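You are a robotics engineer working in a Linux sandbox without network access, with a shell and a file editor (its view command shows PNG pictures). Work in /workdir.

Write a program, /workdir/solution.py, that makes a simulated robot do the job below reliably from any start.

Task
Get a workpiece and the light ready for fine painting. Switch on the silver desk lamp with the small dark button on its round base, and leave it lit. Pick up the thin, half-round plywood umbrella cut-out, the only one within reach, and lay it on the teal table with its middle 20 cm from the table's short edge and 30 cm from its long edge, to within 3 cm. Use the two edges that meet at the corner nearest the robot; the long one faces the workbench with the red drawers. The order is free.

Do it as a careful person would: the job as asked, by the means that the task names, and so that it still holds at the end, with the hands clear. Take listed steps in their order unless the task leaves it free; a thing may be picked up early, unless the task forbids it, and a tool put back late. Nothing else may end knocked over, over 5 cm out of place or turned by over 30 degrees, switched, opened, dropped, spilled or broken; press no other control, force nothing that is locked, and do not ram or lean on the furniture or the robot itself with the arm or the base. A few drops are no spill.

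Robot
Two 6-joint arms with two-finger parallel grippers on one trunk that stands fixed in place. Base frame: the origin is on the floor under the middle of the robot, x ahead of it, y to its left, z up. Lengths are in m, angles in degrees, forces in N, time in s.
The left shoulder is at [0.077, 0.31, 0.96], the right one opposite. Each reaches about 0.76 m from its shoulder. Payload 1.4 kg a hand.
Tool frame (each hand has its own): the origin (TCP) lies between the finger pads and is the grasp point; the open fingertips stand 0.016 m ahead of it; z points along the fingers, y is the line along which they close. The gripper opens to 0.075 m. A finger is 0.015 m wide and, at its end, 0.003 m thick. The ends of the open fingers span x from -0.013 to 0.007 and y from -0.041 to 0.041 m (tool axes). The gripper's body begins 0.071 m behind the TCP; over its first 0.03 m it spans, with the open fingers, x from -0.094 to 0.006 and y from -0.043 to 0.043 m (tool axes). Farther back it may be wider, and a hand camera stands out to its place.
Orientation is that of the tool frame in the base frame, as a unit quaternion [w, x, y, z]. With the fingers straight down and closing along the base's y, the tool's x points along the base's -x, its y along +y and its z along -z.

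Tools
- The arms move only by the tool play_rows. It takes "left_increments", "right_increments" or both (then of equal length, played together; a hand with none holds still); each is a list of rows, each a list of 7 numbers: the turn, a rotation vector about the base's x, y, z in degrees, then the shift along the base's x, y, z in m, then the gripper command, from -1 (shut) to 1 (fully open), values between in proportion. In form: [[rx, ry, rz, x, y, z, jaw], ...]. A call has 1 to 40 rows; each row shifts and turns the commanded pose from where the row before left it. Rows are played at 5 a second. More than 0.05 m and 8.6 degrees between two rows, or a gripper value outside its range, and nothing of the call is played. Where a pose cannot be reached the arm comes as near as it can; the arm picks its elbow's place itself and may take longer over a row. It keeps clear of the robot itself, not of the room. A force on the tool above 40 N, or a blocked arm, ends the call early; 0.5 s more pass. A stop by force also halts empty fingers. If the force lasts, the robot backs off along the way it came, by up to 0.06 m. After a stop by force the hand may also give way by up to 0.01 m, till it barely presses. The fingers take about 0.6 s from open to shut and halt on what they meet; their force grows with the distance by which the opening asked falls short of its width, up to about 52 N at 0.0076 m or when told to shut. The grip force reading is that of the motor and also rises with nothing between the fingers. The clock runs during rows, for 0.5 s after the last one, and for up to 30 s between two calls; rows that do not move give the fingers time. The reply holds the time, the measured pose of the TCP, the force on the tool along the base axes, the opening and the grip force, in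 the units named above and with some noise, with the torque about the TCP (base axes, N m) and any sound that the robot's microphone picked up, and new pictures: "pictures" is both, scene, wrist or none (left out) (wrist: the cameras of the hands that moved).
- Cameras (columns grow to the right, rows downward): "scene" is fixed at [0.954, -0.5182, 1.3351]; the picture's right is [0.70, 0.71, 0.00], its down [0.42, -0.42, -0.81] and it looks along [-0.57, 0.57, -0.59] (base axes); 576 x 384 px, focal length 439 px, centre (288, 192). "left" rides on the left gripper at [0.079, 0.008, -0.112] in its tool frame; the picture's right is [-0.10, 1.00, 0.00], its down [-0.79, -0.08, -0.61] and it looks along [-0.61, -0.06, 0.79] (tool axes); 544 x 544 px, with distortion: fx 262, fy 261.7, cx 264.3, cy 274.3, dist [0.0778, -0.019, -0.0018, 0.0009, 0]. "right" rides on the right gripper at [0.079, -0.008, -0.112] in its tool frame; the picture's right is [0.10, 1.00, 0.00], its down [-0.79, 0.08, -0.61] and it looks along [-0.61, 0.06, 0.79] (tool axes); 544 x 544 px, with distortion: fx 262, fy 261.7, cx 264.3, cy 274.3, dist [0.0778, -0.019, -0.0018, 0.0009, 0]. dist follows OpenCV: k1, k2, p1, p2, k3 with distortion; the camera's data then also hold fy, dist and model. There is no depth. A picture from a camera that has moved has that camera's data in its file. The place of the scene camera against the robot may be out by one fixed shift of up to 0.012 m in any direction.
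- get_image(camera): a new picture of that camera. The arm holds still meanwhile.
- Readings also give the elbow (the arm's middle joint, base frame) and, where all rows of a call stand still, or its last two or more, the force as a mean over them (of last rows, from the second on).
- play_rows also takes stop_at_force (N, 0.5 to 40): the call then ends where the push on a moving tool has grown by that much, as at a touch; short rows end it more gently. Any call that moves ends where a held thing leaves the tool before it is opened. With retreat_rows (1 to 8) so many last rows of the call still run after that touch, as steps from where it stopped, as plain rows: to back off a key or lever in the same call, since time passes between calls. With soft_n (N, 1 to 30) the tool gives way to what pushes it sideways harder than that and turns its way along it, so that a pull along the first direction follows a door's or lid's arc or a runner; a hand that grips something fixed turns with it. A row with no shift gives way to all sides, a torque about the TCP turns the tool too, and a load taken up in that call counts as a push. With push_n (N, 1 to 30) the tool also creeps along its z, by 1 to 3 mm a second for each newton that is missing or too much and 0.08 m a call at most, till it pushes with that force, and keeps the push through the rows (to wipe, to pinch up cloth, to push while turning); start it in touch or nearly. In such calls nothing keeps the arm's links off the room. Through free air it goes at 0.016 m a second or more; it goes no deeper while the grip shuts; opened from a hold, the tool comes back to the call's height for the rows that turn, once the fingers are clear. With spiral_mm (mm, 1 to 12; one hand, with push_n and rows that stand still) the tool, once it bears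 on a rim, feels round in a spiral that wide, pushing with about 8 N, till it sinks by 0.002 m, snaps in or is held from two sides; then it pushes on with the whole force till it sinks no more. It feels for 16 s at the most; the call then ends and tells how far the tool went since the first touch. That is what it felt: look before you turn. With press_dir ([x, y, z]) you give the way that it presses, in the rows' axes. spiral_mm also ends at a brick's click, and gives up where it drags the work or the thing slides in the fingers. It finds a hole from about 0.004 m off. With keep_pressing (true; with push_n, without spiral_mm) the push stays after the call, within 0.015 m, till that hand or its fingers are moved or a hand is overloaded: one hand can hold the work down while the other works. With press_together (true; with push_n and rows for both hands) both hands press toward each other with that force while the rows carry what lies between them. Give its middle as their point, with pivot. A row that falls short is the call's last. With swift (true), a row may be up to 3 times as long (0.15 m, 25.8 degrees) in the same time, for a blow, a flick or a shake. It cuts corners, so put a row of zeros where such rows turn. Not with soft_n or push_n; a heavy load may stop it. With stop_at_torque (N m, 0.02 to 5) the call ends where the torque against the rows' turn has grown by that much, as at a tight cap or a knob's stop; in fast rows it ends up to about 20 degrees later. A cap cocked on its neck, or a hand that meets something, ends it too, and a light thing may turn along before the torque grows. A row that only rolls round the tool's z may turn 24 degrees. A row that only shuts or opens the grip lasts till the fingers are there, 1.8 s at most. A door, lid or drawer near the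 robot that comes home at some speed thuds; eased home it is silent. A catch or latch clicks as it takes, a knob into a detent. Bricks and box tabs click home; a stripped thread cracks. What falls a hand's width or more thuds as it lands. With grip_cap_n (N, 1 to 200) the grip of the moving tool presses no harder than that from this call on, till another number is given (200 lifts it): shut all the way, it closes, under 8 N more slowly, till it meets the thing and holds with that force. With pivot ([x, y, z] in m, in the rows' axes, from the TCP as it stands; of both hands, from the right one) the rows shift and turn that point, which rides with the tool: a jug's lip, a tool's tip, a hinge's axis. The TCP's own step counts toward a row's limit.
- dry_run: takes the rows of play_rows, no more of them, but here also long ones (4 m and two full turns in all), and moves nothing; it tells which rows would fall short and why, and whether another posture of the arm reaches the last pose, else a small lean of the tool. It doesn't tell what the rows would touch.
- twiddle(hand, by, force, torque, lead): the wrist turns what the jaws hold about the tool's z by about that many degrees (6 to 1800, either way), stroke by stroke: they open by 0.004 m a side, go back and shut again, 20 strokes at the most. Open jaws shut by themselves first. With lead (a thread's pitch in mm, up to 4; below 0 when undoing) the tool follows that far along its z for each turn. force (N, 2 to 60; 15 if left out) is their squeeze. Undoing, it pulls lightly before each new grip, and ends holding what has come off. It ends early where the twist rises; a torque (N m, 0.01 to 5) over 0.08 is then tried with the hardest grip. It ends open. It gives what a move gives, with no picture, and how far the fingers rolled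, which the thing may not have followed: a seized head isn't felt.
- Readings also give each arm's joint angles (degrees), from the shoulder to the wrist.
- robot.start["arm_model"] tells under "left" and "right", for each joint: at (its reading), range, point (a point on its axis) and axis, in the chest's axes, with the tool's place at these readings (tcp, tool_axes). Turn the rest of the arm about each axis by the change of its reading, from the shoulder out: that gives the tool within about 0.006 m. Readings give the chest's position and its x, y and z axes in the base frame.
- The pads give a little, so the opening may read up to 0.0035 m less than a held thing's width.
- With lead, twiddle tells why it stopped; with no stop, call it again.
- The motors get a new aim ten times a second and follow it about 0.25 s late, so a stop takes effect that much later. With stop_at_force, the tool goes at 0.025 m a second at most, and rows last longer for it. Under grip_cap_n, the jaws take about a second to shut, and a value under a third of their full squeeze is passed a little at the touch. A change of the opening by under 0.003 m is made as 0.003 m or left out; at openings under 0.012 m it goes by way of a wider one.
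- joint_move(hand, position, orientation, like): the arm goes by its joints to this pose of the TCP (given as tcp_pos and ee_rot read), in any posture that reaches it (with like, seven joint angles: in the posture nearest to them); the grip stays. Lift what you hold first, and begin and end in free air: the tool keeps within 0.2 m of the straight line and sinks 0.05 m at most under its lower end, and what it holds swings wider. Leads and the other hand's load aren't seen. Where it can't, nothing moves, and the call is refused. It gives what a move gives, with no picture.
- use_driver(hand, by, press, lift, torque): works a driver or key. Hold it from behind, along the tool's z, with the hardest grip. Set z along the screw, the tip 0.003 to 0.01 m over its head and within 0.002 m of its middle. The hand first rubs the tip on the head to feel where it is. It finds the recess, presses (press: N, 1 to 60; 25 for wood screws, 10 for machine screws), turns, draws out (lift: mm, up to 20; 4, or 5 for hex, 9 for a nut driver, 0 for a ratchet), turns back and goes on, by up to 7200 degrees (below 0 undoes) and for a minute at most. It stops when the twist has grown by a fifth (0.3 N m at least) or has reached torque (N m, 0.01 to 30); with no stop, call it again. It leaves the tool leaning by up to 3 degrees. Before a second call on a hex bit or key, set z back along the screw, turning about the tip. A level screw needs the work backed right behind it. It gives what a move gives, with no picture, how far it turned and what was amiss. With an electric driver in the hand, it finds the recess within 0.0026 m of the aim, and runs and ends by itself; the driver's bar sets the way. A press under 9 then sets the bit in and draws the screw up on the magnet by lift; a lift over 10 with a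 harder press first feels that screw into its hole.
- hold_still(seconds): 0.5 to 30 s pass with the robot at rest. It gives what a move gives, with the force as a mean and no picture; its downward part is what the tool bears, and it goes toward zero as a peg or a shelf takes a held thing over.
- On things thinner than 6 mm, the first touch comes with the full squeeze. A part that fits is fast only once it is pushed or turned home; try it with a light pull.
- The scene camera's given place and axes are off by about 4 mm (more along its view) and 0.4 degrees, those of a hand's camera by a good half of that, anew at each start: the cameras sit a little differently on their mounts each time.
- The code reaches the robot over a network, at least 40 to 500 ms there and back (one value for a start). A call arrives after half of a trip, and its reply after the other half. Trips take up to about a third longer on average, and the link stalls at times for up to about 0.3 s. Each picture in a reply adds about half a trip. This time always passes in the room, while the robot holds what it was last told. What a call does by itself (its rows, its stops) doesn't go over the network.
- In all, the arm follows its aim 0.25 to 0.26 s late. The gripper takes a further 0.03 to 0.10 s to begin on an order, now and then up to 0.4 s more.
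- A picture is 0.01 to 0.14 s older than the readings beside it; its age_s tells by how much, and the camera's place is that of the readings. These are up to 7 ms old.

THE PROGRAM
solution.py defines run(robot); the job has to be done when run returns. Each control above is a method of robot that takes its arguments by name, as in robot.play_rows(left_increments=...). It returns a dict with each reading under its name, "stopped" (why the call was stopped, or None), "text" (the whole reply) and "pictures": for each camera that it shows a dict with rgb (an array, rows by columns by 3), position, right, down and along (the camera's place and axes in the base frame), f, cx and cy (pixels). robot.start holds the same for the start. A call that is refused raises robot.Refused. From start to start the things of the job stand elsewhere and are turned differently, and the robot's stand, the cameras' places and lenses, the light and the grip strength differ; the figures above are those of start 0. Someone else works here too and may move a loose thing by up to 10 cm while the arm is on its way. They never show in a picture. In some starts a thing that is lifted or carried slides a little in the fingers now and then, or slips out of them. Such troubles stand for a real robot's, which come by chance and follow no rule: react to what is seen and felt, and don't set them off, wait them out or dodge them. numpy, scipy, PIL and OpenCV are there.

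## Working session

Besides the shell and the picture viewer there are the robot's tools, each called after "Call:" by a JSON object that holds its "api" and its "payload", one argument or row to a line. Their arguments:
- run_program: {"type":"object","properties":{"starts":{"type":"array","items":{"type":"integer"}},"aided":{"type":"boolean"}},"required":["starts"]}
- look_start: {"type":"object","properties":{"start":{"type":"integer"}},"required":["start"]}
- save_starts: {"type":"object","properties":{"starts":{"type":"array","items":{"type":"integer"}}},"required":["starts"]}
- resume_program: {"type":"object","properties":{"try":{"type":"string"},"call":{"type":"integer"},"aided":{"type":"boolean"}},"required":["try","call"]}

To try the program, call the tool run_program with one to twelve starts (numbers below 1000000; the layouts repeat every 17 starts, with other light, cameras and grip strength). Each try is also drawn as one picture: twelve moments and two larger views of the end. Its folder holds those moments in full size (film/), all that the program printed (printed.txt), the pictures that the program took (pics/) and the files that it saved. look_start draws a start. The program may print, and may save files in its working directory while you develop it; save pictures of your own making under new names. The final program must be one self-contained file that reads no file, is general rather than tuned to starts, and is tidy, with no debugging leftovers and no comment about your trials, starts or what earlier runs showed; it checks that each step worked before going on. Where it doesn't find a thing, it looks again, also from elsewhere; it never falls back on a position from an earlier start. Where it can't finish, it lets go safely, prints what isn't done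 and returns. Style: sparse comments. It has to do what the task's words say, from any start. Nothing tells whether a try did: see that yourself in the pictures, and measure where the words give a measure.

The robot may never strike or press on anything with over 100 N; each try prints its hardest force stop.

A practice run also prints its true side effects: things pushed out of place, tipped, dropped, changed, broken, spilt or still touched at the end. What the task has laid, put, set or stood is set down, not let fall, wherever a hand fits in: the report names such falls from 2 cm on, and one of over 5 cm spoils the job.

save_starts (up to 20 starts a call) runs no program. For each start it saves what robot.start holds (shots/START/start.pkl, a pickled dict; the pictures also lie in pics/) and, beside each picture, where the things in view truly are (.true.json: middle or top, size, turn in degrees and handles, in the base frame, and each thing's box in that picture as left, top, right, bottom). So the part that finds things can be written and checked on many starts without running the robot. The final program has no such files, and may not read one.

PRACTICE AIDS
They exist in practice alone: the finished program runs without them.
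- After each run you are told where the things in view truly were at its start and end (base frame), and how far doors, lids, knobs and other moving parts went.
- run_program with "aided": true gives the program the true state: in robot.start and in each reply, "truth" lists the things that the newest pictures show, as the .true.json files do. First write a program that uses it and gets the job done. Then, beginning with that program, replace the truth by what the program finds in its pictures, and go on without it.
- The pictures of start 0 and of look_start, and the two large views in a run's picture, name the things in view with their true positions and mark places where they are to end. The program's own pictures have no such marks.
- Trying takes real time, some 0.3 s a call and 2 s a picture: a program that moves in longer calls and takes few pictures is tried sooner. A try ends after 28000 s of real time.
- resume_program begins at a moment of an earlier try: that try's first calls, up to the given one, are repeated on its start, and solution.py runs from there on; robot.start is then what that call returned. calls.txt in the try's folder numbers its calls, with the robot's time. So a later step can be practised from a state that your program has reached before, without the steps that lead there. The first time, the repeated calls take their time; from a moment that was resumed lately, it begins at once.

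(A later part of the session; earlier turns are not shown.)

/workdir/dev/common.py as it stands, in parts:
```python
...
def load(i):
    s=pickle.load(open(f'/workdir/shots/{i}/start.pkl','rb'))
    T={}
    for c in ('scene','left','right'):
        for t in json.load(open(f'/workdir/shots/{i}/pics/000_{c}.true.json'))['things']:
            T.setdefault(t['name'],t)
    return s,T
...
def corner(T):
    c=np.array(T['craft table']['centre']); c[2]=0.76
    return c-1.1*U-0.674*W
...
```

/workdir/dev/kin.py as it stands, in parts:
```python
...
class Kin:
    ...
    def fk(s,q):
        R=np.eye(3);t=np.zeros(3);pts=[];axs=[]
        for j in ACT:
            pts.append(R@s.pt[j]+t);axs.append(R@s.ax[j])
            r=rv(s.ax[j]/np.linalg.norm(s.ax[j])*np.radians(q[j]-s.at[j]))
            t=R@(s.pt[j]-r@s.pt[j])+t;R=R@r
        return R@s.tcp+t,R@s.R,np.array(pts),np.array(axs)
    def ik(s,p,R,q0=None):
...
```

View /workdir/out/a.png

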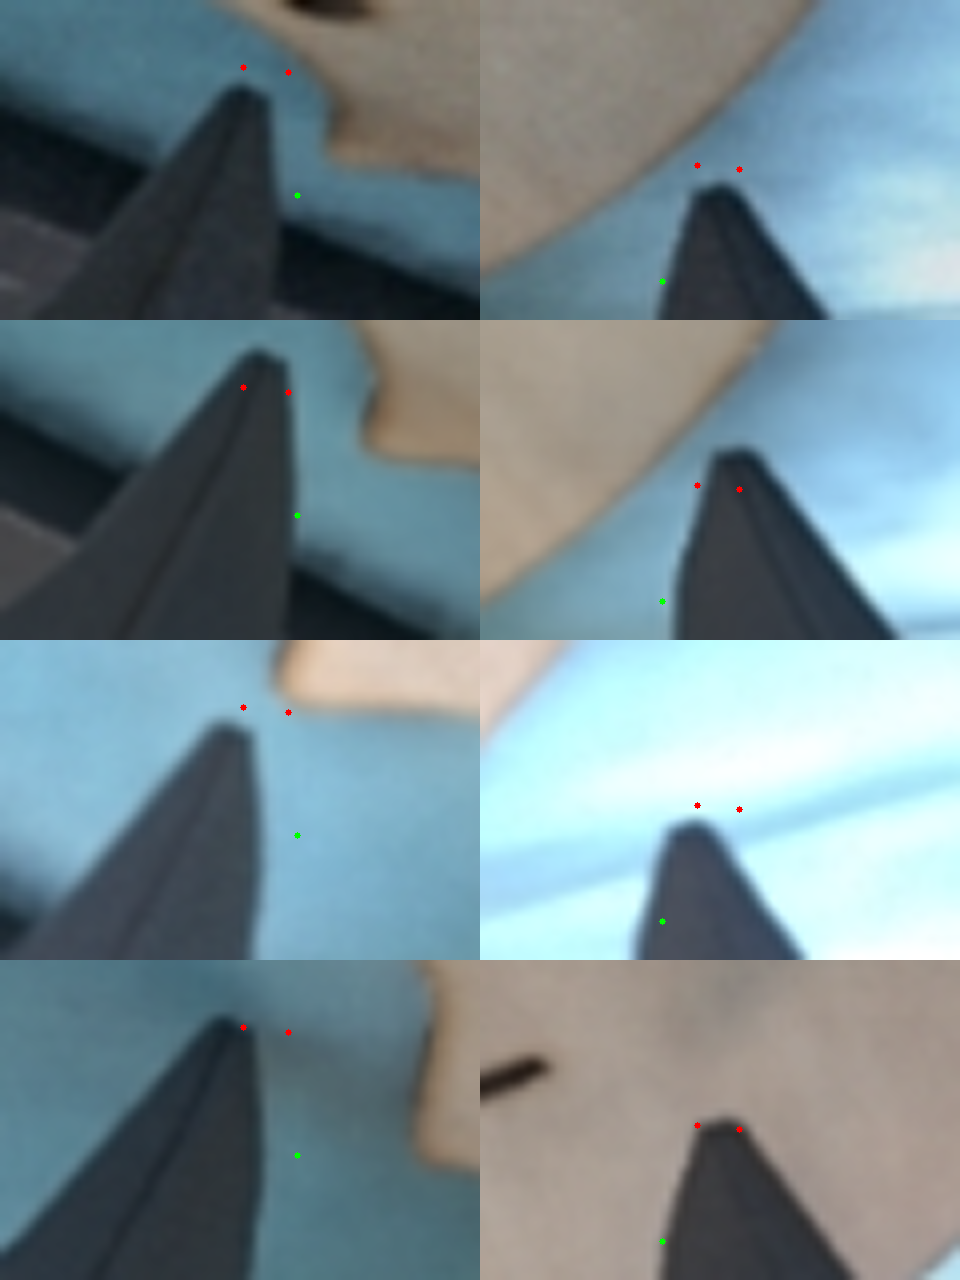

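```bash
cd /workdir; ls; ls dev runs; cat dev/lib.py; cat dev/kin.py
```

```text
dev
out
pics
runs
shots
solution.py
start0
dev:
__pycache__
ba.pkl
ba.py
common.py
fr.py
kin.py
lib.py
m1.py
mont.py
outl.py
per.py
pr.sh
raw_outline.npy
reach.py
shape.py
summ.py
t1.py
t2.py
t3.py
t4.py
t5.py
tmpl.py
vis.py

runs:
002_start0
003_start0
004_start2
005_start16
006_start5
007_start0
007_start27
007_start7
008_start5
010_start14
import numpy as np, pickle
from scipy.spatial.transform import Rotation as Rot
from kin import *
from per import View,search_cutout,fit_cutout
np.set_printoptions(precision=4, suppress=True, linewidth=200)
LOG=open('log.txt','w',buffering=1)
def log(*a): print(*a,file=LOG)
def quat(q): return Rot.from_quat([q[1],q[2],q[3],q[0]]).as_matrix()
DEAD=np.array([0.2,0.8,1e-9,0.3,0.25,0.32,0.22])
class Arm:
    def __init__(s,robot,hand):
        s.robot=robot;s.h=hand;s.jaw=1.0;s.verbose=False
        s.kin=Kin(robot.start,hand)
        s.take(robot.start);s.cp=s.p.copy();s.cR=s.R.copy();s.side=np.zeros(7);s.cq=s.q.copy();s.bias=np.zeros(7)
    def take(s,r):
        s.r=r;h=s.h
        s.p=np.array(r[h+'_tcp_pos']);s.R=quat(r[h+'_ee_rot']);s.F=np.array(r[h+'_ft_force'])
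        s.w=r[h+'_gripper_width'];s.q=s.kin.ik(s.p,s.R,r[h+'_joint angles'])[0]
        if 'truth' in r: s.truth={t['name']:t for t in r['truth']}
    def log(s,tag=''):
        log(tag,'t',s.r['t'],'p',s.p,'err',((s.p-s.cp)*1000).round(1),'rot',np.degrees(Rot.from_matrix(s.R@s.cR.T).as_rotvec()).round(1),'F',s.F,'w',s.w,'g',s.r[s.h+'_grip_force'],s.r['stopped'])
    def go(s,p=None,R=None,jaw=None,step=0.03,ang=6,rest=1,tag='',free=False,**kw):
        p=s.cp if p is None else np.array(p,float);R=s.cR if R is None else R
        if jaw is not None:s.jaw=jaw
        d=p-s.cp;w=np.degrees(Rot.from_matrix(R@s.cR.T).as_rotvec())
        n=int(max(1,np.ceil(np.linalg.norm(d)/step),np.ceil(np.linalg.norm(w)/ang)))
        cq,e=s.kin.ik(p,R,s.cq)
        if e>1e-3: raise RuntimeError('UNREACHABLE %s %s'%(p,e))
        rows=[[*(w/n),*(d/n),s.jaw]]*n+[[0,0,0,0,0,0,s.jaw]]*rest
        rows=[[float(x) for x in r] for r in rows]
        r=s.robot.play_rows(**{s.h+'_increments':rows},**kw)
        q0=s.q
        s.take(r);s.cp=p;s.cR=R;s.cq=cq
        if free:
            moved=np.abs(s.q-q0)>0.4
            s.bias=np.where(moved,0.5*s.bias+0.5*(cq-s.q-np.sign(s.q-q0)*DEAD),s.bias)
        if s.verbose: s.log(tag)
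        extra=[l for l in r['text'].split('\n') if not l.startswith(('t:','left_','right_','chest','right joints','left joints'))]
        if extra: log('   TEXT',extra)
        if r['stopped']:
            s.cp=s.p.copy();s.cR=s.R.copy()
        return r
    def fine(s,p,R,free=True,extra=0,**kw):
        q,e=s.kin.ik(p,R,s.q)
        d=q-s.q
        side=np.clip((s.cq-s.q-s.bias)/DEAD,-1,1)
        pull=np.clip(d/0.1,-1,1)
        pull=pull+(1-np.abs(pull))*side
        bias=s.cq-s.q-side*DEAD if free else s.bias
        cp,cR,_,_=s.kin.fk(q+bias+pull*DEAD)
        r=s.go(cp-[0,0,extra],cR,free=free,**kw)
        log('     fine err',((s.p-p)*1000).round(1),np.degrees(Rot.from_matrix(s.R@R.T).as_rotvec()).round(1),'bias',s.bias[ACT].round(2))
        return r
TIP=np.array([0.005,0,0.016])
class Exp:
    def __init__(s,robot,a):
        s.a=a;u=a.truth['wooden umbrella'];s.tip=TIP
        s.o=np.array(u['centre']);s.o[2]=0.763;s.R=rv([0,0,np.radians(u['yaw'])])
    def want(s,G,Rg):
        Rt=s.R@Rg
        return s.o+s.R@(np.array(G)/1000.)-Rt@s.tip,Rt
    def move(s,G,Rg,**kw):
        p,Rt=s.want(G,Rg)
        return s.look(s.a.fine(p,Rt,pictures='wrist',**kw))
    def step(s,d,pictures='wrist',**kw):
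        return s.look(s.a.go(s.a.cp+s.R@np.array(d)/1000.,pictures=pictures,**kw))
    def look(s,r):
        a=s.a
        v=View(r['pictures']['right'])
        o,R,g=fit_cutout(v,s.o,s.R,(25,16,10,6,4,3))
        if g<0.5:
            o2,R2,sc=search_cutout(v,s.o,s.R,0.2)
            o2,R2,g2=fit_cutout(v,o2,R2,(25,16,10,6,4,3))
            log('   search',sc,g,g2)
            if g2>g: o,R,g=o2,R2,g2
        info=dict(good=g)
        if info['good']>0.35: s.o,s.R=o,R
        s.tips=tips=[s.R.T@(a.p+a.R@(TIP+[0,k*a.w/2,0])-s.o)*1000 for k in(-1,1)]
        u=a.truth.get('wooden umbrella',{})
        log('   fit',np.degrees(Rot.from_matrix(s.R).as_rotvec()).round(1),round(info['good'],2),'tips',tips[0].round(1),tips[1].round(1),'w',a.w,'true',u.get('centre'),u.get('yaw'),u.get('tilt'))
import numpy as np
from scipy.spatial.transform import Rotation as Rot
from scipy.optimize import least_squares
ACT=[0,1,3,4,5,6]
def rv(v): return Rot.from_rotvec(v).as_matrix()
class Kin:
    def __init__(s,start,hand):
        m=start['arm_model'][hand]
        C=np.array(start['chest axes']).T; c=np.array(start['chest position'])
        s.at=np.array(m['at']);s.rng=np.array(m['range'])
        s.pt=np.array(m['point'])@C.T+c; s.ax=np.array(m['axis'])@C.T
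        s.tcp=C@np.array(m['tcp'])+c; s.R=C@np.array(m['tool_axes']).T
    def fk(s,q):
        R=np.eye(3);t=np.zeros(3);pts=[];axs=[]
        for j in ACT:
            pts.append(R@s.pt[j]+t);axs.append(R@s.ax[j])
            r=rv(s.ax[j]/np.linalg.norm(s.ax[j])*np.radians(q[j]-s.at[j]))
            t=R@(s.pt[j]-r@s.pt[j])+t;R=R@r
        return R@s.tcp+t,R@s.R,np.array(pts),np.array(axs)
    def ik(s,p,R,q0=None):
        q=np.array(s.at if q0 is None else q0,float)
        for it in range(60):
            pp,RR,pts,axs=s.fk(q)
            e=np.r_[p-pp,0.2*Rot.from_matrix(R@RR.T).as_rotvec()]
            if np.linalg.norm(e)<1e-5:break
            J=np.r_[np.cross(axs,pp-pts).T,0.2*axs.T]
            d=np.degrees(np.linalg.solve(J.T@J+1e-4*np.eye(6),J.T@e))
            q[ACT]+=d*min(1,20/np.abs(d).max())
            q=np.clip(q,s.rng[:,0],s.rng[:,1])
        return q,np.linalg.norm(e)
def tool(yaw,tilt,roll=0):
    return Rot.from_euler('ZYX',[yaw,-tilt,roll],degrees=True).as_matrix()@np.diag([-1.,1,-1])
```

```bash
cd /workdir; cat dev/per.py; cat dev/common.py; cat solution.py; cat dev/mont.py dev/pr.sh
```

```text
import cv2
import numpy as np
from scipy.interpolate import CubicSpline
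from scipy.optimize import least_squares
from scipy.spatial.transform import Rotation

TEAL = np.array([125.0, 182.0, 194.0])
THICK = 0.003
# The cut-out's edge in mm from its middle: the arc, then the three scallops.
OUTLINE = [
    [(-93.6, -40.5), (-92.3, -28.7), (-90.5, -17), (-87.9, -5.4), (-84.2, 5.9), (-79.2, 16.5),
     (-72.2, 26), (-63.5, 34), (-53.3, 40.3), (-42.2, 44.6), (-30.6, 47.8), (-18.8, 49.2),
     (-6.9, 47.9), (4.7, 45.1), (16.1, 41.6), (26.9, 36.6), (37.1, 30.4), (46.8, 23.4),
     (56.3, 16.2), (65, 8), (73.1, -0.8), (80.5, -10.3), (86.7, -20.5), (92.5, -31.1),
     (96.1, -42.7)],
    [(92.9, -45), (85.6, -38.8), (77.6, -33.2), (68.2, -29.9), (58.4, -29.8), (48.8, -31.5),
     (39.9, -35.2), (32.7, -41.5), (28.5, -49.9)],
    [(27.4, -48.9), (19.8, -40.3), (9.7, -34.2), (-1.8, -32.6), (-13.1, -33.1), (-22.9, -38.9),
     (-31.3, -46.5)],
    [(-31.3, -45.7), (-39, -39.6), (-47, -33.5), (-56.7, -30.3), (-66.9, -30.1), (-76.3, -33.3),
     (-84.4, -39), (-91.2, -46.2)],
]


def rotation(vector):
    return Rotation.from_rotvec(vector).as_matrix()


def spin(degrees):
    return rotation([0, 0, np.radians(degrees)])


def rotvec(R):
    return Rotation.from_matrix(R).as_rotvec()


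def heading(v):
    return np.degrees(np.arctan2(v[1], v[0]))


def unit(v):
    return v / (np.linalg.norm(v, axis=-1, keepdims=True) + 1e-12)


def outline_samples(step=0.002):
    points, normals = [], []
    for curve in OUTLINE:
        knots = np.c_[np.array(curve) / 1000, np.zeros(len(curve))]
        t = np.r_[0, np.cumsum(np.linalg.norm(np.diff(knots, axis=0), axis=1))]
        spline, u = CubicSpline(t, knots), np.arange(step / 2, t[-1], step)
        points.append(spline(u))
        normals.append(np.cross([0, 0, 1], unit(spline(u, 1))))
    return np.vstack(points), np.vstack(normals)


EDGE, EDGE_NORMAL = outline_samples()


def sample(image, uv):
    uv = uv.astype(np.float32)
    return cv2.remap(image, uv[..., 0], uv[..., 1], cv2.INTER_LINEAR)


def warmth(c):
    return (c[..., 0] - c[..., 2]) / (c[..., 0] + c[..., 2] + 10)


class View:
    """A picture with its camera, colour-balanced on the teal table."""

    def __init__(self, picture):
        self.position = np.array(picture["position"], float)
        self.axes = np.c_[picture["right"], picture["down"], picture["along"]]
        self.focal = np.array([picture["f"], picture.get("fy", picture["f"])])
        self.centre = np.array([picture["cx"], picture["cy"]])
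        self.dist = np.array(picture.get("dist", np.zeros(5)), float)
        self.raw = np.asarray(picture["rgb"], np.float32)
        soft = cv2.GaussianBlur(self.raw, (0, 0), 1.0)
        r, g, b = np.moveaxis(soft, 2, 0)
        cloth = (g > 1.2 * r) & (b > 1.2 * r) & (b < 1.3 * g) & (g > 90)
        gain = TEAL / np.median(soft[cloth], 0) if cloth.sum() > 500 else np.ones(3)
        self.image = self.raw * gain.astype(np.float32)
        soft *= gain.astype(np.float32)
        r, g, b = np.moveaxis(soft, 2, 0)
        warm = warmth(soft)
        self.teal = (warm < -0.09) & (g > 1.15 * r) & (b < 1.35 * g) & (g > 95)
        self.wood = (warm > 0.02) & (warm < 0.25) & (g > 125) & (g > b) & (r > 0.98 * g)

    def project(self, points):
        d = (points - self.position) @ self.axes
        x, y = np.moveaxis(d[..., :2] / np.maximum(d[..., 2:], 1e-3), -1, 0)
        k1, k2, p1, p2, k3 = self.dist
        r2 = np.minimum(x * x + y * y, 3.0)
        g = 1 + r2 * (k1 + r2 * (k2 + r2 * k3))
        bent = [x * g + 2 * p1 * x * y + p2 * (r2 + 2 * x * x),
                y * g + p1 * (r2 + 2 * y * y) + 2 * p2 * x * y]
        return np.clip(np.stack(bent, -1) * self.focal + self.centre, -1e4, 1e4)

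    def rays(self, uv):
        flat = ((np.asarray(uv, float) - self.centre) / self.focal).reshape(-1, 1, 2)
        flat = cv2.undistortPoints(flat, np.eye(3), self.dist).reshape(-1, 2)
        return unit(np.c_[flat, np.ones(len(flat))] @ self.axes.T)

    def on_level(self, uv, z):
        d = self.rays(uv)
        return self.position + d * (z - self.position[2]) / d[:, 2:]

    def inside(self, uv, margin=0):
        size = np.array(self.raw.shape[1::-1])
        return ((uv >= margin) & (uv <= size - 1 - margin)).all(-1)

    def from_above(self, image, origin, axes, half, cell):
        ticks = np.arange(-round(half / cell), round(half / cell) + 1) * cell
        x, y = np.meshgrid(ticks, ticks)
        points = origin + x[..., None] * axes[:, 0] + y[..., None] * axes[:, 1]
        return sample(image.astype(np.float32), self.project(points)), points


def search_cutout(view, origin, axes, half):
    """The pose on the given plane at which the outline best covers wood amid teal."""
    cell, n = 0.003, 42
    evidence, points = view.from_above(np.dstack([view.wood, view.teal]), origin, axes, half, cell)
    wood, teal = evidence[..., 0].copy(), evidence[..., 1].copy()
    best = (-np.inf,)
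    for yaw in range(0, 360, 5):
        body = np.zeros((2 * n + 1, 2 * n + 1), np.uint8)
        corners = (EDGE @ spin(yaw).T)[:, :2] / cell + n
        cv2.fillPoly(body, [np.round(corners * 16).astype(np.int32)], 1, shift=4)
        ring = (cv2.dilate(body, np.ones((9, 9), np.uint8)) - body).astype(np.float32)
        body = body.astype(np.float32)
        score = (cv2.filter2D(wood, -1, body - 1.5 * ring, borderType=cv2.BORDER_CONSTANT)
                 + cv2.filter2D(teal, -1, 0.2 * ring - body, borderType=cv2.BORDER_CONSTANT))
        at = np.unravel_index(score.argmax(), score.shape)
        best = max(best, (score[at] / body.sum(), yaw, at))
    return points[best[2]], axes @ spin(best[1]), best[0]


def cutout_edges(view, origin, axes, reach):
    """Where the wood's top face ends in the picture, near each point of the outline."""
    points = origin + EDGE @ axes.T
    uv = view.project(points)
    tangent = unit(view.project(points + 5e-4 * np.cross(EDGE_NORMAL, [0, 0, 1]) @ axes.T) - uv)
    normal = tangent[:, ::-1] * [-1, 1]
    outward = view.project(points + 5e-4 * EDGE_NORMAL @ axes.T) - uv
    normal *= np.sign((outward * normal).sum(1))[:, None]
    steps = np.arange(-reach - 4, reach + 4.01, 0.5)
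    line = uv[:, None] + steps[:, None] * normal[:, None]
    c = sum(sample(view.image, line + k * tangent[:, None]) for k in (-1, 0, 1)) / 3
    face = sample(view.image, view.project(origin + 0.6 * EDGE @ axes.T)[None])[0]
    light = max(120, np.percentile(face[:, 0] * (warmth(face) > 0.01), 75))
    m = len(steps) - 16
    inner = (c[:, 2:2 + m] + c[:, 4:4 + m]) / 2
    change = (c[:, 11:11 + m] + c[:, 12:12 + m]) / 2 - inner
    drop = np.maximum(-change[..., 0], 0) + np.maximum(change[..., 2] - change[..., 0], 0) / 2
    score = (np.linalg.norm(c[:, 9:9 + m] - c[:, 7:7 + m], axis=2)
             * np.clip((warmth(inner) + 0.02) / 0.06, 0, 1)
             * np.clip((inner[..., 0] / light - 0.55) / 0.2, 0, 1)
             * np.clip(4 * drop / light, 0, 1)
             * (1 - 0.4 * (steps[8:8 + m] / reach) ** 2))
    i, j = np.arange(len(uv)), score.argmax(1)
    window = c[i[:, None], j[:, None] + np.arange(4, 13)]
    slope = np.clip(np.diff((window * change[i, j][:, None]).sum(2), axis=1), 0, None) ** 2
    offset = steps[j + 8] + slope @ np.arange(-1.75, 2, 0.5) / (slope.sum(1) + 1e-9)
    near, far = inner[i, j] + change[i, j], c[i, j + 16]
    finger = (far.max(1) < 0.5 * light) & (warmth(far) < 0.03) & (warmth(near) < 0.05)
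    found = uv + offset[:, None] * normal
    return found, normal, (score[i, j] > 0.06 * light) & ~finger & view.inside(found, 4)


def fit_cutout(view, origin, axes, reaches, slack=(0.03, 0.03, 0.03, 0.1, 0.1, 0.1)):
    """Refines the pose of the top face; also gives the share of the outline that agrees."""
    slack, x = np.array(slack), np.zeros(6)

    def pose(x):
        return origin + x[:3] * slack[:3], rotation(x[3:] * slack[3:]) @ axes

    for reach in reaches:
        found, normal, ok = cutout_edges(view, *pose(x), reach)

        def misfit(x):
            o, R = pose(x)
            miss = ((view.project(o + EDGE[ok] @ R.T) - found[ok]) * normal[ok]).sum(1)
            return np.r_[miss, x * reach / 3]

        result = least_squares(misfit, x, loss="cauchy", f_scale=reach / 5, max_nfev=25)
        x = result.x
    return *pose(x), np.sum(np.abs(result.fun[:-6]) < 1) / len(EDGE)
import pickle, json, numpy as np, cv2, glob, sys
np.set_printoptions(precision=4, suppress=True, linewidth=200)
def load(i):
    s=pickle.load(open(f'/workdir/shots/{i}/start.pkl','rb'))
    T={}
    for c in ('scene','left','right'):
        for t in json.load(open(f'/workdir/shots/{i}/pics/000_{c}.true.json'))['things']:
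            T.setdefault(t['name'],t)
    return s,T
def proj(p,P):
    P=np.asarray(P,float)
    d=P-np.asarray(p['position'])
    x=d@np.asarray(p['right']);y=d@np.asarray(p['down']);z=d@np.asarray(p['along'])
    z=np.maximum(z,1e-3)
    x=x/z;y=y/z
    if 'dist' in p:
        k1,k2,p1,p2,k3=p['dist'];r2=np.minimum(x*x+y*y,3.0)
        g=1+k1*r2+k2*r2*r2+k3*r2**3
        x,y=x*g+2*p1*x*y+p2*(r2+2*x*x),y*g+p1*(r2+2*y*y)+2*p2*x*y
    return np.stack([p['f']*x+p['cx'],p.get('fy',p['f'])*y+p['cy']],-1)
def ray(p,uv):
    uv=np.asarray(uv,float).reshape(-1,1,2)
    K=np.array([[p['f'],0,p['cx']],[0,p.get('fy',p['f']),p['cy']],[0,0,1]])
    n=cv2.undistortPoints(uv,K,np.asarray(p.get('dist',np.zeros(5)),float)).reshape(-1,2)
    d=n[:,:1]*np.asarray(p['right'])+n[:,1:]*np.asarray(p['down'])+np.asarray(p['along'])
    return d/np.linalg.norm(d,axis=1,keepdims=True)
def hit(p,uv,z):
    d=ray(p,uv);o=np.asarray(p['position'])
    return o+d*((z-o[2])/d[:,2:])
U=np.array([1,1,0])/2**.5; W=np.array([1,-1,0])/2**.5
def corner(T):
    c=np.array(T['craft table']['centre']); c[2]=0.76
    return c-1.1*U-0.674*W
def rect(p,o,ex,ey,xr,yr,res):
    xs=np.arange(xr[0],xr[1],res);ys=np.arange(yr[0],yr[1],res)
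    X,Y=np.meshgrid(xs,ys)
    uv=proj(p,o+X[...,None]*ex+Y[...,None]*ey).astype(np.float32)
    return cv2.remap(p['rgb'],uv[...,0],uv[...,1],cv2.INTER_CUBIC)
def loadpic(path):
    p=json.load(open(path.replace('.png','.json')))
    p={k:(np.array(v) if isinstance(v,list) else v) for k,v in p.items()}
    p['rgb']=cv2.imread(path)[:,:,::-1].copy()
    return p
import sys,os
sys.path.insert(0,'/workdir/dev')
from lib import *
from outl import *
def run(robot):
    a=Arm(robot,'right');e=Exp(robot,a)
    a.go([0.42,-0.22,0.93],tool(10,20),jaw=1)
    e.move([-20,10,80],tool(-30,25))
    e.tip=TIP+[0,-0.0375,0]
    Rg=tool(-34,28,8)
    P,N,I=sample(CURVES,0.001)
    P=P[I==2]*1000;N=N[I==2]
    e.move([5,-45,50],Rg);e.move([5,-45,30],Rg)
    for x in (22,17,12,6,0,-8,-16):
        i=np.argmin(abs(P[:,0]-x))
        for off in (1,3,5,8):
            G=list(P[i]+off*N[i])
            e.move(G+[14],Rg,step=0.005)
            e.move(G+[5],Rg,step=0.005)
            e.move(G+[-5],Rg,step=0.003,free=False)
            t=e.tips[0];d=np.linalg.norm(P-t[:2],axis=1);j=d.argmin()
            log('PROBE',x,off,t.round(1),'gap %.1f'%((t[:2]-P[j])@N[j]))
            a.go(a.p+[0,0,0.025],step=0.01)
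            if t[2]<-3.3: break
import sys,cv2,numpy as np,glob
run=glob.glob(f'/workdir/runs/{int(sys.argv[1]):03d}_*')[0];cam=sys.argv[2]
ks=sys.argv[3].split(',');k=float(sys.argv[4]) if len(sys.argv)>4 else 1
box=[int(x) for x in sys.argv[5].split(',')] if len(sys.argv)>5 else None
cols=int(sys.argv[6]) if len(sys.argv)>6 else 2
ims=[]
for n in ks:
    im=cv2.imread(f'{run}/pics/{int(n):03d}_{cam}.png')
    if box: im=im[box[1]:box[3],box[0]:box[2]]
    im=cv2.resize(im,None,fx=k,fy=k,interpolation=cv2.INTER_CUBIC)
    cv2.putText(im,n,(5,22),0,0.8,(0,255,255),2);ims.append(im)
while len(ims)%cols: ims.append(ims[0]*0)
cv2.imwrite('/workdir/out/a.png',np.vstack([np.hstack(ims[i:i+cols]) for i in range(0,len(ims),cols)]))
#!/bin/bash
cut -c1-${2:-200} /workdir/runs/$(printf %03d $1)_*/log.txt
```

View /workdir/start0/pics/000_scene.png

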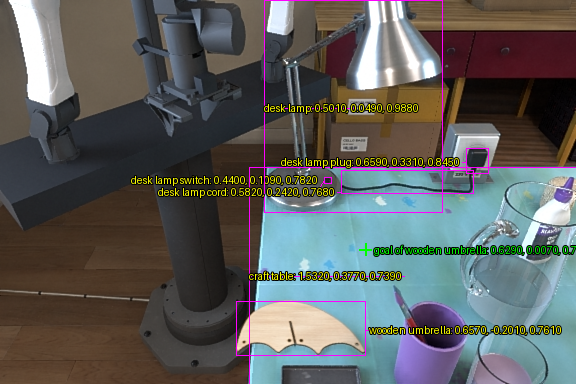

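```bash
cd /workdir/dev; cat > side.py <<'E'
from common import *
from kin import *
def side(yaw,pitch,sgn):
    z=Rot.from_euler('ZY',[yaw,pitch],degrees=True).apply([1,0,0]);up=Rot.from_euler('ZY',[yaw,pitch],degrees=True).apply([0,0,1])
    y=sgn*up;return np.c_[np.cross(y,z),y,z]
if __name__=='__main__':
  for i in (0,1,3,2,10):
    s,T=load(i);k=Kin(s,'right');c=corner(T)
    if i==0: print(k.rng, k.at, k.pt, k.ax, k.tcp)
    for sgn in (-1,1):
      q=k.at.copy();q[6]=-sgn*60;q[4]=20
      for name,u,w,z,yaw,pitch in [('pre',-0.10,0.45,0,45,0),('grasp',-0.025,0.45,0,45,0),('carry',0.05,0.37,0.06,45,12),('lay',0.13,0.3,0.04,45,14),('out',0.11,0.3,0.02,45,45)]:
        p=c+u*U+w*W+[0,0,z]
        q,e=k.ik(p,side(yaw,pitch,sgn),q)
        pts=k.fk(q)[2]
        print(i,sgn,name,q.round(0),round(e,4),'elbow',pts[2].round(2),'j5',pts[3].round(2))
E
python3 side.py
```

```text
[[-148.  173.]
 [ -88.  118.]
 [   0.    0.]
 [   2.  175.]
 [ -88.   88.]
 [   2.  178.]
 [-118.  118.]] [29.07 12.3   0.   94.2  73.47 89.58 29.12] [[ 0.0598 -0.3001  0.9191]
 [ 0.0773 -0.2904  0.96  ]
 [ 0.0773 -0.2904  0.96  ]
 [ 0.1264 -0.263   1.2179]
 [ 0.3467 -0.1407  1.2059]
 [ 0.3813 -0.1215  1.1319]
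 [ 0.3467 -0.1405  1.0966]] [[ 0.      0.      1.    ]
 [-0.4857  0.8741  0.    ]
 [ 0.      0.      0.    ]
 [-0.4857  0.8741  0.    ]
 [-0.4857  0.8741  0.    ]
 [-0.8741 -0.4857 -0.0004]
 [-0.0031  0.0066 -1.    ]] [ 0.3023 -0.1396  0.9657]
0 -1 pre [-17.  78.   0. 124. -88.  27. -90.] 0.113 elbow [ 0.33 -0.38  1.02] j5 [ 0.29 -0.37  0.77]
0 -1 grasp [ -7.  78.   0. 112. -88.  38. -90.] 0.0621 elbow [ 0.34 -0.33  1.01] j5 [ 0.35 -0.34  0.76]
0 -1 carry [ 10.  54.   0. 124. -73.  56. -98.] 0.0 elbow [ 0.29 -0.26  1.12] j5 [ 0.36 -0.25  0.87]
0 -1 lay [ 25.  60.   0. 112. -67.  70. -95.] 0.0 elbow [ 0.29 -0.2   1.09] j5 [ 0.37 -0.16  0.86]
0 -1 out [  26.   48.    0.  104.  -15.   76. -104.] 0.0 elbow [ 0.25 -0.21  1.14] j5 [ 0.41 -0.13  0.95]
0 1 pre [-23.  80.   0. 100. -88.  22.  90.] 0.0096 elbow [ 0.32 -0.41  1.01] j5 [ 0.37 -0.43  0.76]
0 1 grasp [-14.  82.   0.  91. -83.  31.  90.] 0.0 elbow [ 0.33 -0.37  1.  ] j5 [ 0.42 -0.39  0.76]
0 1 carry [  0.  58.   0. 108. -60.  47.  78.] 0.0 elbow [ 0.3 -0.3  1.1] j5 [ 0.42 -0.3   0.88]
0 1 lay [ 14.  63.   0. 101. -58.  60.  82.] 0.0 elbow [ 0.31 -0.24  1.08] j5 [ 0.43 -0.21  0.86]
0 1 out [16. 54.  0. 91. -5. 70. 68.] 0.0 elbow [ 0.28 -0.24  1.12] j5 [ 0.47 -0.19  0.95]
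1 -1 pre [-13.  79.   0. 141. -88.  32. -90.] 0.2006 elbow [ 0.33 -0.36  1.01] j5 [ 0.23 -0.34  0.78]
1 -1 grasp [ -2.  78.   0. 124. -88.  43. -90.] 0.124 elbow [ 0.34 -0.31  1.02] j5 [ 0.3  -0.31  0.77]
1 -1 carry [ 17.  53.   0. 131. -80.  63. -96.] 0.0 elbow [ 0.28 -0.23  1.12] j5 [ 0.32 -0.22  0.87]
1 -1 lay [ 32.  59.   0. 116. -70.  77. -93.] 0.0 elbow [ 0.27 -0.17  1.1 ] j5 [ 0.34 -0.13  0.86]
1 -1 out [ 32.  46.   0. 108. -18.  81. -99.] 0.0 elbow [ 0.24 -0.19  1.14] j5 [ 0.37 -0.1   0.95]
1 1 pre [-20.  78.   0. 113. -88.  25.  90.] 0.0522 elbow [ 0.32 -0.4   1.01] j5 [ 0.33 -0.4   0.76]
1 1 grasp [-10.  80.   0. 103. -88.  35.  90.] 0.0195 elbow [ 0.33 -0.35  1.01] j5 [ 0.38 -0.36  0.76]
1 1 carry [  6.  55.   0. 118. -68.  52.  80.] 0.0 elbow [ 0.3  -0.28  1.11] j5 [ 0.38 -0.27  0.87]
1 1 lay [ 20.  61.   0. 108. -63.  66.  84.] 0.0 elbow [ 0.3  -0.21  1.09] j5 [ 0.4  -0.18  0.86]
1 1 out [ 21.  50.   0.  99. -11.  73.  73.] 0.0 elbow [ 0.27 -0.22  1.13] j5 [ 0.43 -0.15  0.95]
3 -1 pre [-22.  80.   0. 148. -88.  22. -91.] 0.2264 elbow [ 0.32 -0.41  1.01] j5 [ 0.19 -0.35  0.8 ]
3 -1 grasp [ -9.  78.   0. 135. -88.  36. -90.] 0.1775 elbow [ 0.34 -0.34  1.01] j5 [ 0.25 -0.33  0.78]
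3 -1 carry [ 12.  51.   0. 141. -88.  58. -98.] 0.0009 elbow [ 0.28 -0.25  1.12] j5 [ 0.29 -0.25  0.87]
3 -1 lay [ 29.  56.   0. 129. -80.  75. -94.] 0.0 elbow [ 0.27 -0.18  1.11] j5 [ 0.3  -0.16  0.86]
3 -1 out [  30.   39.    0.  122.  -26.   80. -100.] 0.0 elbow [ 0.22 -0.2   1.16] j5 [ 0.34 -0.14  0.95]
3 1 pre [-28.  78.   0. 117. -88.  17.  89.] 0.0643 elbow [ 0.31 -0.43  1.01] j5 [ 0.3  -0.43  0.76]
3 1 grasp [-17.  79.   0. 110. -88.  28.  90.] 0.0428 elbow [ 0.33 -0.38  1.01] j5 [ 0.35 -0.39  0.76]
3 1 carry [  1.  52.   0. 128. -74.  47.  78.] 0.0 elbow [ 0.29 -0.3   1.12] j5 [ 0.35 -0.3   0.88]
3 1 lay [ 17.  57.   0. 120. -72.  63.  83.] 0.0 elbow [ 0.29 -0.23  1.1 ] j5 [ 0.36 -0.21  0.86]
3 1 out [ 18.  43.   0. 113. -18.  71.  70.] 0.0 elbow [ 0.25 -0.24  1.15] j5 [ 0.4  -0.19  0.95]
2 -1 pre [-20.  81.   0. 175. -88.  24. -90.] 0.364 elbow [ 0.32 -0.39  1.  ] j5 [ 0.11 -0.32  0.88]
2 -1 grasp [ -3.  78.   0. 159. -88.  42. -90.] 0.2993 elbow [ 0.34 -0.31  1.02] j5 [ 0.17 -0.3   0.83]
2 -1 carry [ 21.  52.   0. 146. -88.  67. -95.] 0.0391 elbow [ 0.27 -0.22  1.12] j5 [ 0.25 -0.23  0.87]
2 -1 lay [ 38.  56.   0. 131. -82.  83. -92.] 0.0 elbow [ 0.25 -0.15  1.11] j5 [ 0.27 -0.14  0.86]
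2 -1 out [ 38.  38.   0. 125. -28.  85. -95.] 0.0 elbow [ 0.2  -0.19  1.17] j5 [ 0.31 -0.11  0.95]
2 1 pre [-25.  79.   0. 129. -88.  20.  89.] 0.113 elbow [ 0.31 -0.42  1.01] j5 [ 0.26 -0.39  0.77]
2 1 grasp [-13.  78.   0. 122. -88.  32.  90.] 0.0894 elbow [ 0.33 -0.36  1.01] j5 [ 0.31 -0.35  0.76]
2 1 carry [  7.  51.   0. 136. -82.  53.  81.] 0.0 elbow [ 0.28 -0.27  1.12] j5 [ 0.31 -0.27  0.87]
2 1 lay [ 24.  56.   0. 125. -77.  69.  85.] 0.0 elbow [ 0.28 -0.2   1.11] j5 [ 0.33 -0.18  0.86]
2 1 out [ 25.  41.   0. 119. -23.  76.  76.] 0.0 elbow [ 0.23 -0.22  1.16] j5 [ 0.36 -0.16  0.95]
10 -1 pre [-35.  78.   0. 132. -88.  10. -93.] 0.1262 elbow [ 0.29 -0.46  1.01] j5 [ 0.23 -0.42  0.77]
10 -1 grasp [-21.  78.   0. 127. -88.  23. -90.] 0.1259 elbow [ 0.32 -0.4   1.01] j5 [ 0.27 -0.38  0.77]
10 -1 carry [  -1.   50.    0.  143.  -86.   45. -102.] 0.0 elbow [ 0.28 -0.3   1.13] j5 [ 0.29 -0.3   0.88]
10 -1 lay [ 19.  55.   0. 136. -85.  64. -97.] 0.0 elbow [ 0.28 -0.22  1.11] j5 [ 0.3  -0.22  0.86]
10 -1 out [  20.   36.    0.  130.  -28.   73. -108.] 0.0 elbow [ 0.22 -0.24  1.17] j5 [ 0.34 -0.2   0.95]
10 1 pre [-37.  79.   0. 108. -88.   8.  89.] 0.0268 elbow [ 0.28 -0.47  1.01] j5 [ 0.31 -0.49  0.76]
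10 1 grasp [-26.  80.   0. 103. -88.  19.  90.] 0.0173 elbow [ 0.31 -0.42  1.01] j5 [ 0.35 -0.45  0.76]
10 1 carry [-10.  52.   0. 126. -67.  36.  73.] 0.0 elbow [ 0.28 -0.34  1.12] j5 [ 0.35 -0.35  0.88]
10 1 lay [  6.  56.   0. 124. -72.  53.  79.] 0.0 elbow [ 0.3  -0.27  1.11] j5 [ 0.36 -0.27  0.86]
10 1 out [  8.  41.   0. 117. -16.  65.  62.] 0.0 elbow [ 0.25 -0.27  1.16] j5 [ 0.4  -0.25  0.96]
```

```bash
cd /workdir; ls runs/010_start14 runs/010_start14/film; python3 - <<'E'
import cv2,numpy as np
ims=[cv2.imread(f'/workdir/shots/{i}/pics/000_scene.png') for i in (1,2,3,4,5,6,7,8,10)]
cv2.imwrite('/workdir/out/a.png',np.vstack([np.hstack(ims[i:i+3]) for i in (0,3,6)]))
E
```

```text
runs/010_start14:
calls.txt
film
film.png
log.txt
pics
printed.txt
solution.py

runs/010_start14/film:
00_0s.png
01_11s.png
02_30s.png
03_44s.png
04_63s.png
05_76s.png
06_95s.png
07_109s.png
08_128s.png
09_143s.png
10_169s.png
11_187s.png
```

View /workdir/out/a.png

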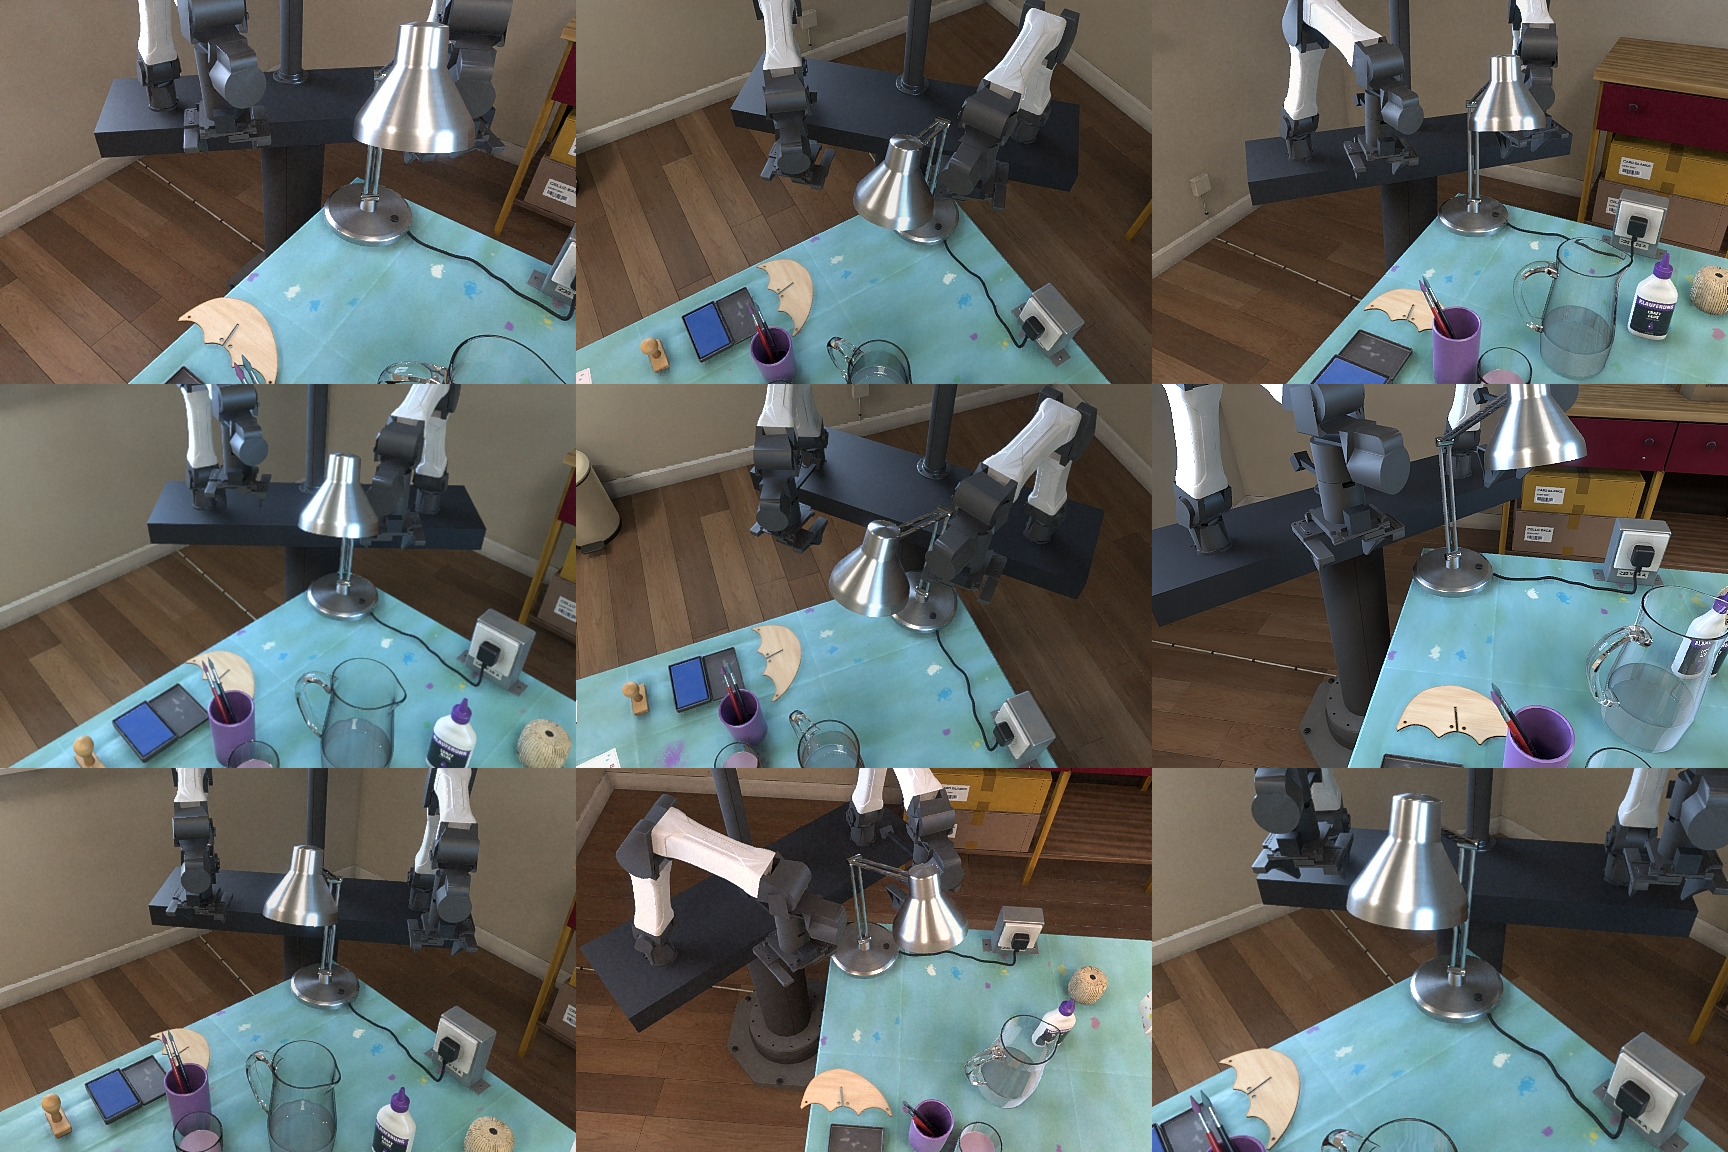

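```bash
cd /workdir/dev; cat > side2.py <<'E'
from side import *
for i in (0,1,3,2,10):
  s,T=load(i);k=Kin(s,'right');c=corner(T)
  for sgn in (1,-1):
   for w in (0.45,):
    out=[]
    for yaw in (0,15,30,45,60,75):
      res=[]
      for back in (0,0.05):
        for pitch in range(0,60,2):
          R=side(yaw,pitch,sgn);p=c-0.015*U+w*W-back*side(yaw,0,sgn)[:,2]
          q,e=k.ik(p,R,[0,65,0,110,-70,50,80*sgn])
          if e<1e-4 and q[4]>-85 and q[5]>8: break
        res.append(pitch)
      out.append(f'{yaw}:{res[0]}/{res[1]}(j6 {q[5]:.0f})')
    print(i,sgn,w,*out)
E
python3 side2.py
```

```text
0 1 0.45 0:14/20(j6 91) 15:10/16(j6 67) 30:4/8(j6 45) 45:0/2(j6 26) 60:0/0(j6 10) 75:8/58(j6 58)
0 -1 0.45 0:12/18(j6 105) 15:14/20(j6 82) 30:12/18(j6 58) 45:8/10(j6 34) 60:2/2(j6 13) 75:58/58(j6 58)
1 1 0.45 0:18/24(j6 97) 15:16/22(j6 74) 30:10/14(j6 51) 45:4/6(j6 30) 60:0/0(j6 13) 75:8/8(j6 8)
1 -1 0.45 0:14/20(j6 113) 15:18/24(j6 90) 30:18/22(j6 66) 45:12/14(j6 41) 60:6/6(j6 18) 75:58/58(j6 59)
3 1 0.45 0:22/28(j6 91) 15:20/24(j6 67) 30:14/16(j6 44) 45:6/6(j6 23) 60:2/4(j6 8) 75:8/10(j6 12)
3 -1 0.45 0:20/26(j6 108) 15:22/28(j6 84) 30:22/26(j6 60) 45:14/16(j6 34) 60:6/4(j6 10) 75:58/58(j6 58)
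2 1 0.45 0:26/32(j6 98) 15:24/30(j6 75) 30:18/22(j6 51) 45:10/12(j6 29) 60:4/4(j6 11) 75:8/8(j6 9)
2 -1 0.45 0:22/26(j6 117) 15:26/32(j6 93) 30:26/30(j6 69) 45:20/22(j6 43) 60:12/58(j6 62) 75:58/58(j6 59)
10 1 0.45 0:22/28(j6 77) 15:16/20(j6 54) 30:10/10(j6 31) 45:4/4(j6 14) 60:6/8(j6 8) 75:16/26(j6 28)
10 -1 0.45 0:22/28(j6 94) 15:22/28(j6 71) 30:18/20(j6 45) 45:10/8(j6 19) 60:58/58(j6 59) 75:58/58(j6 58)
```

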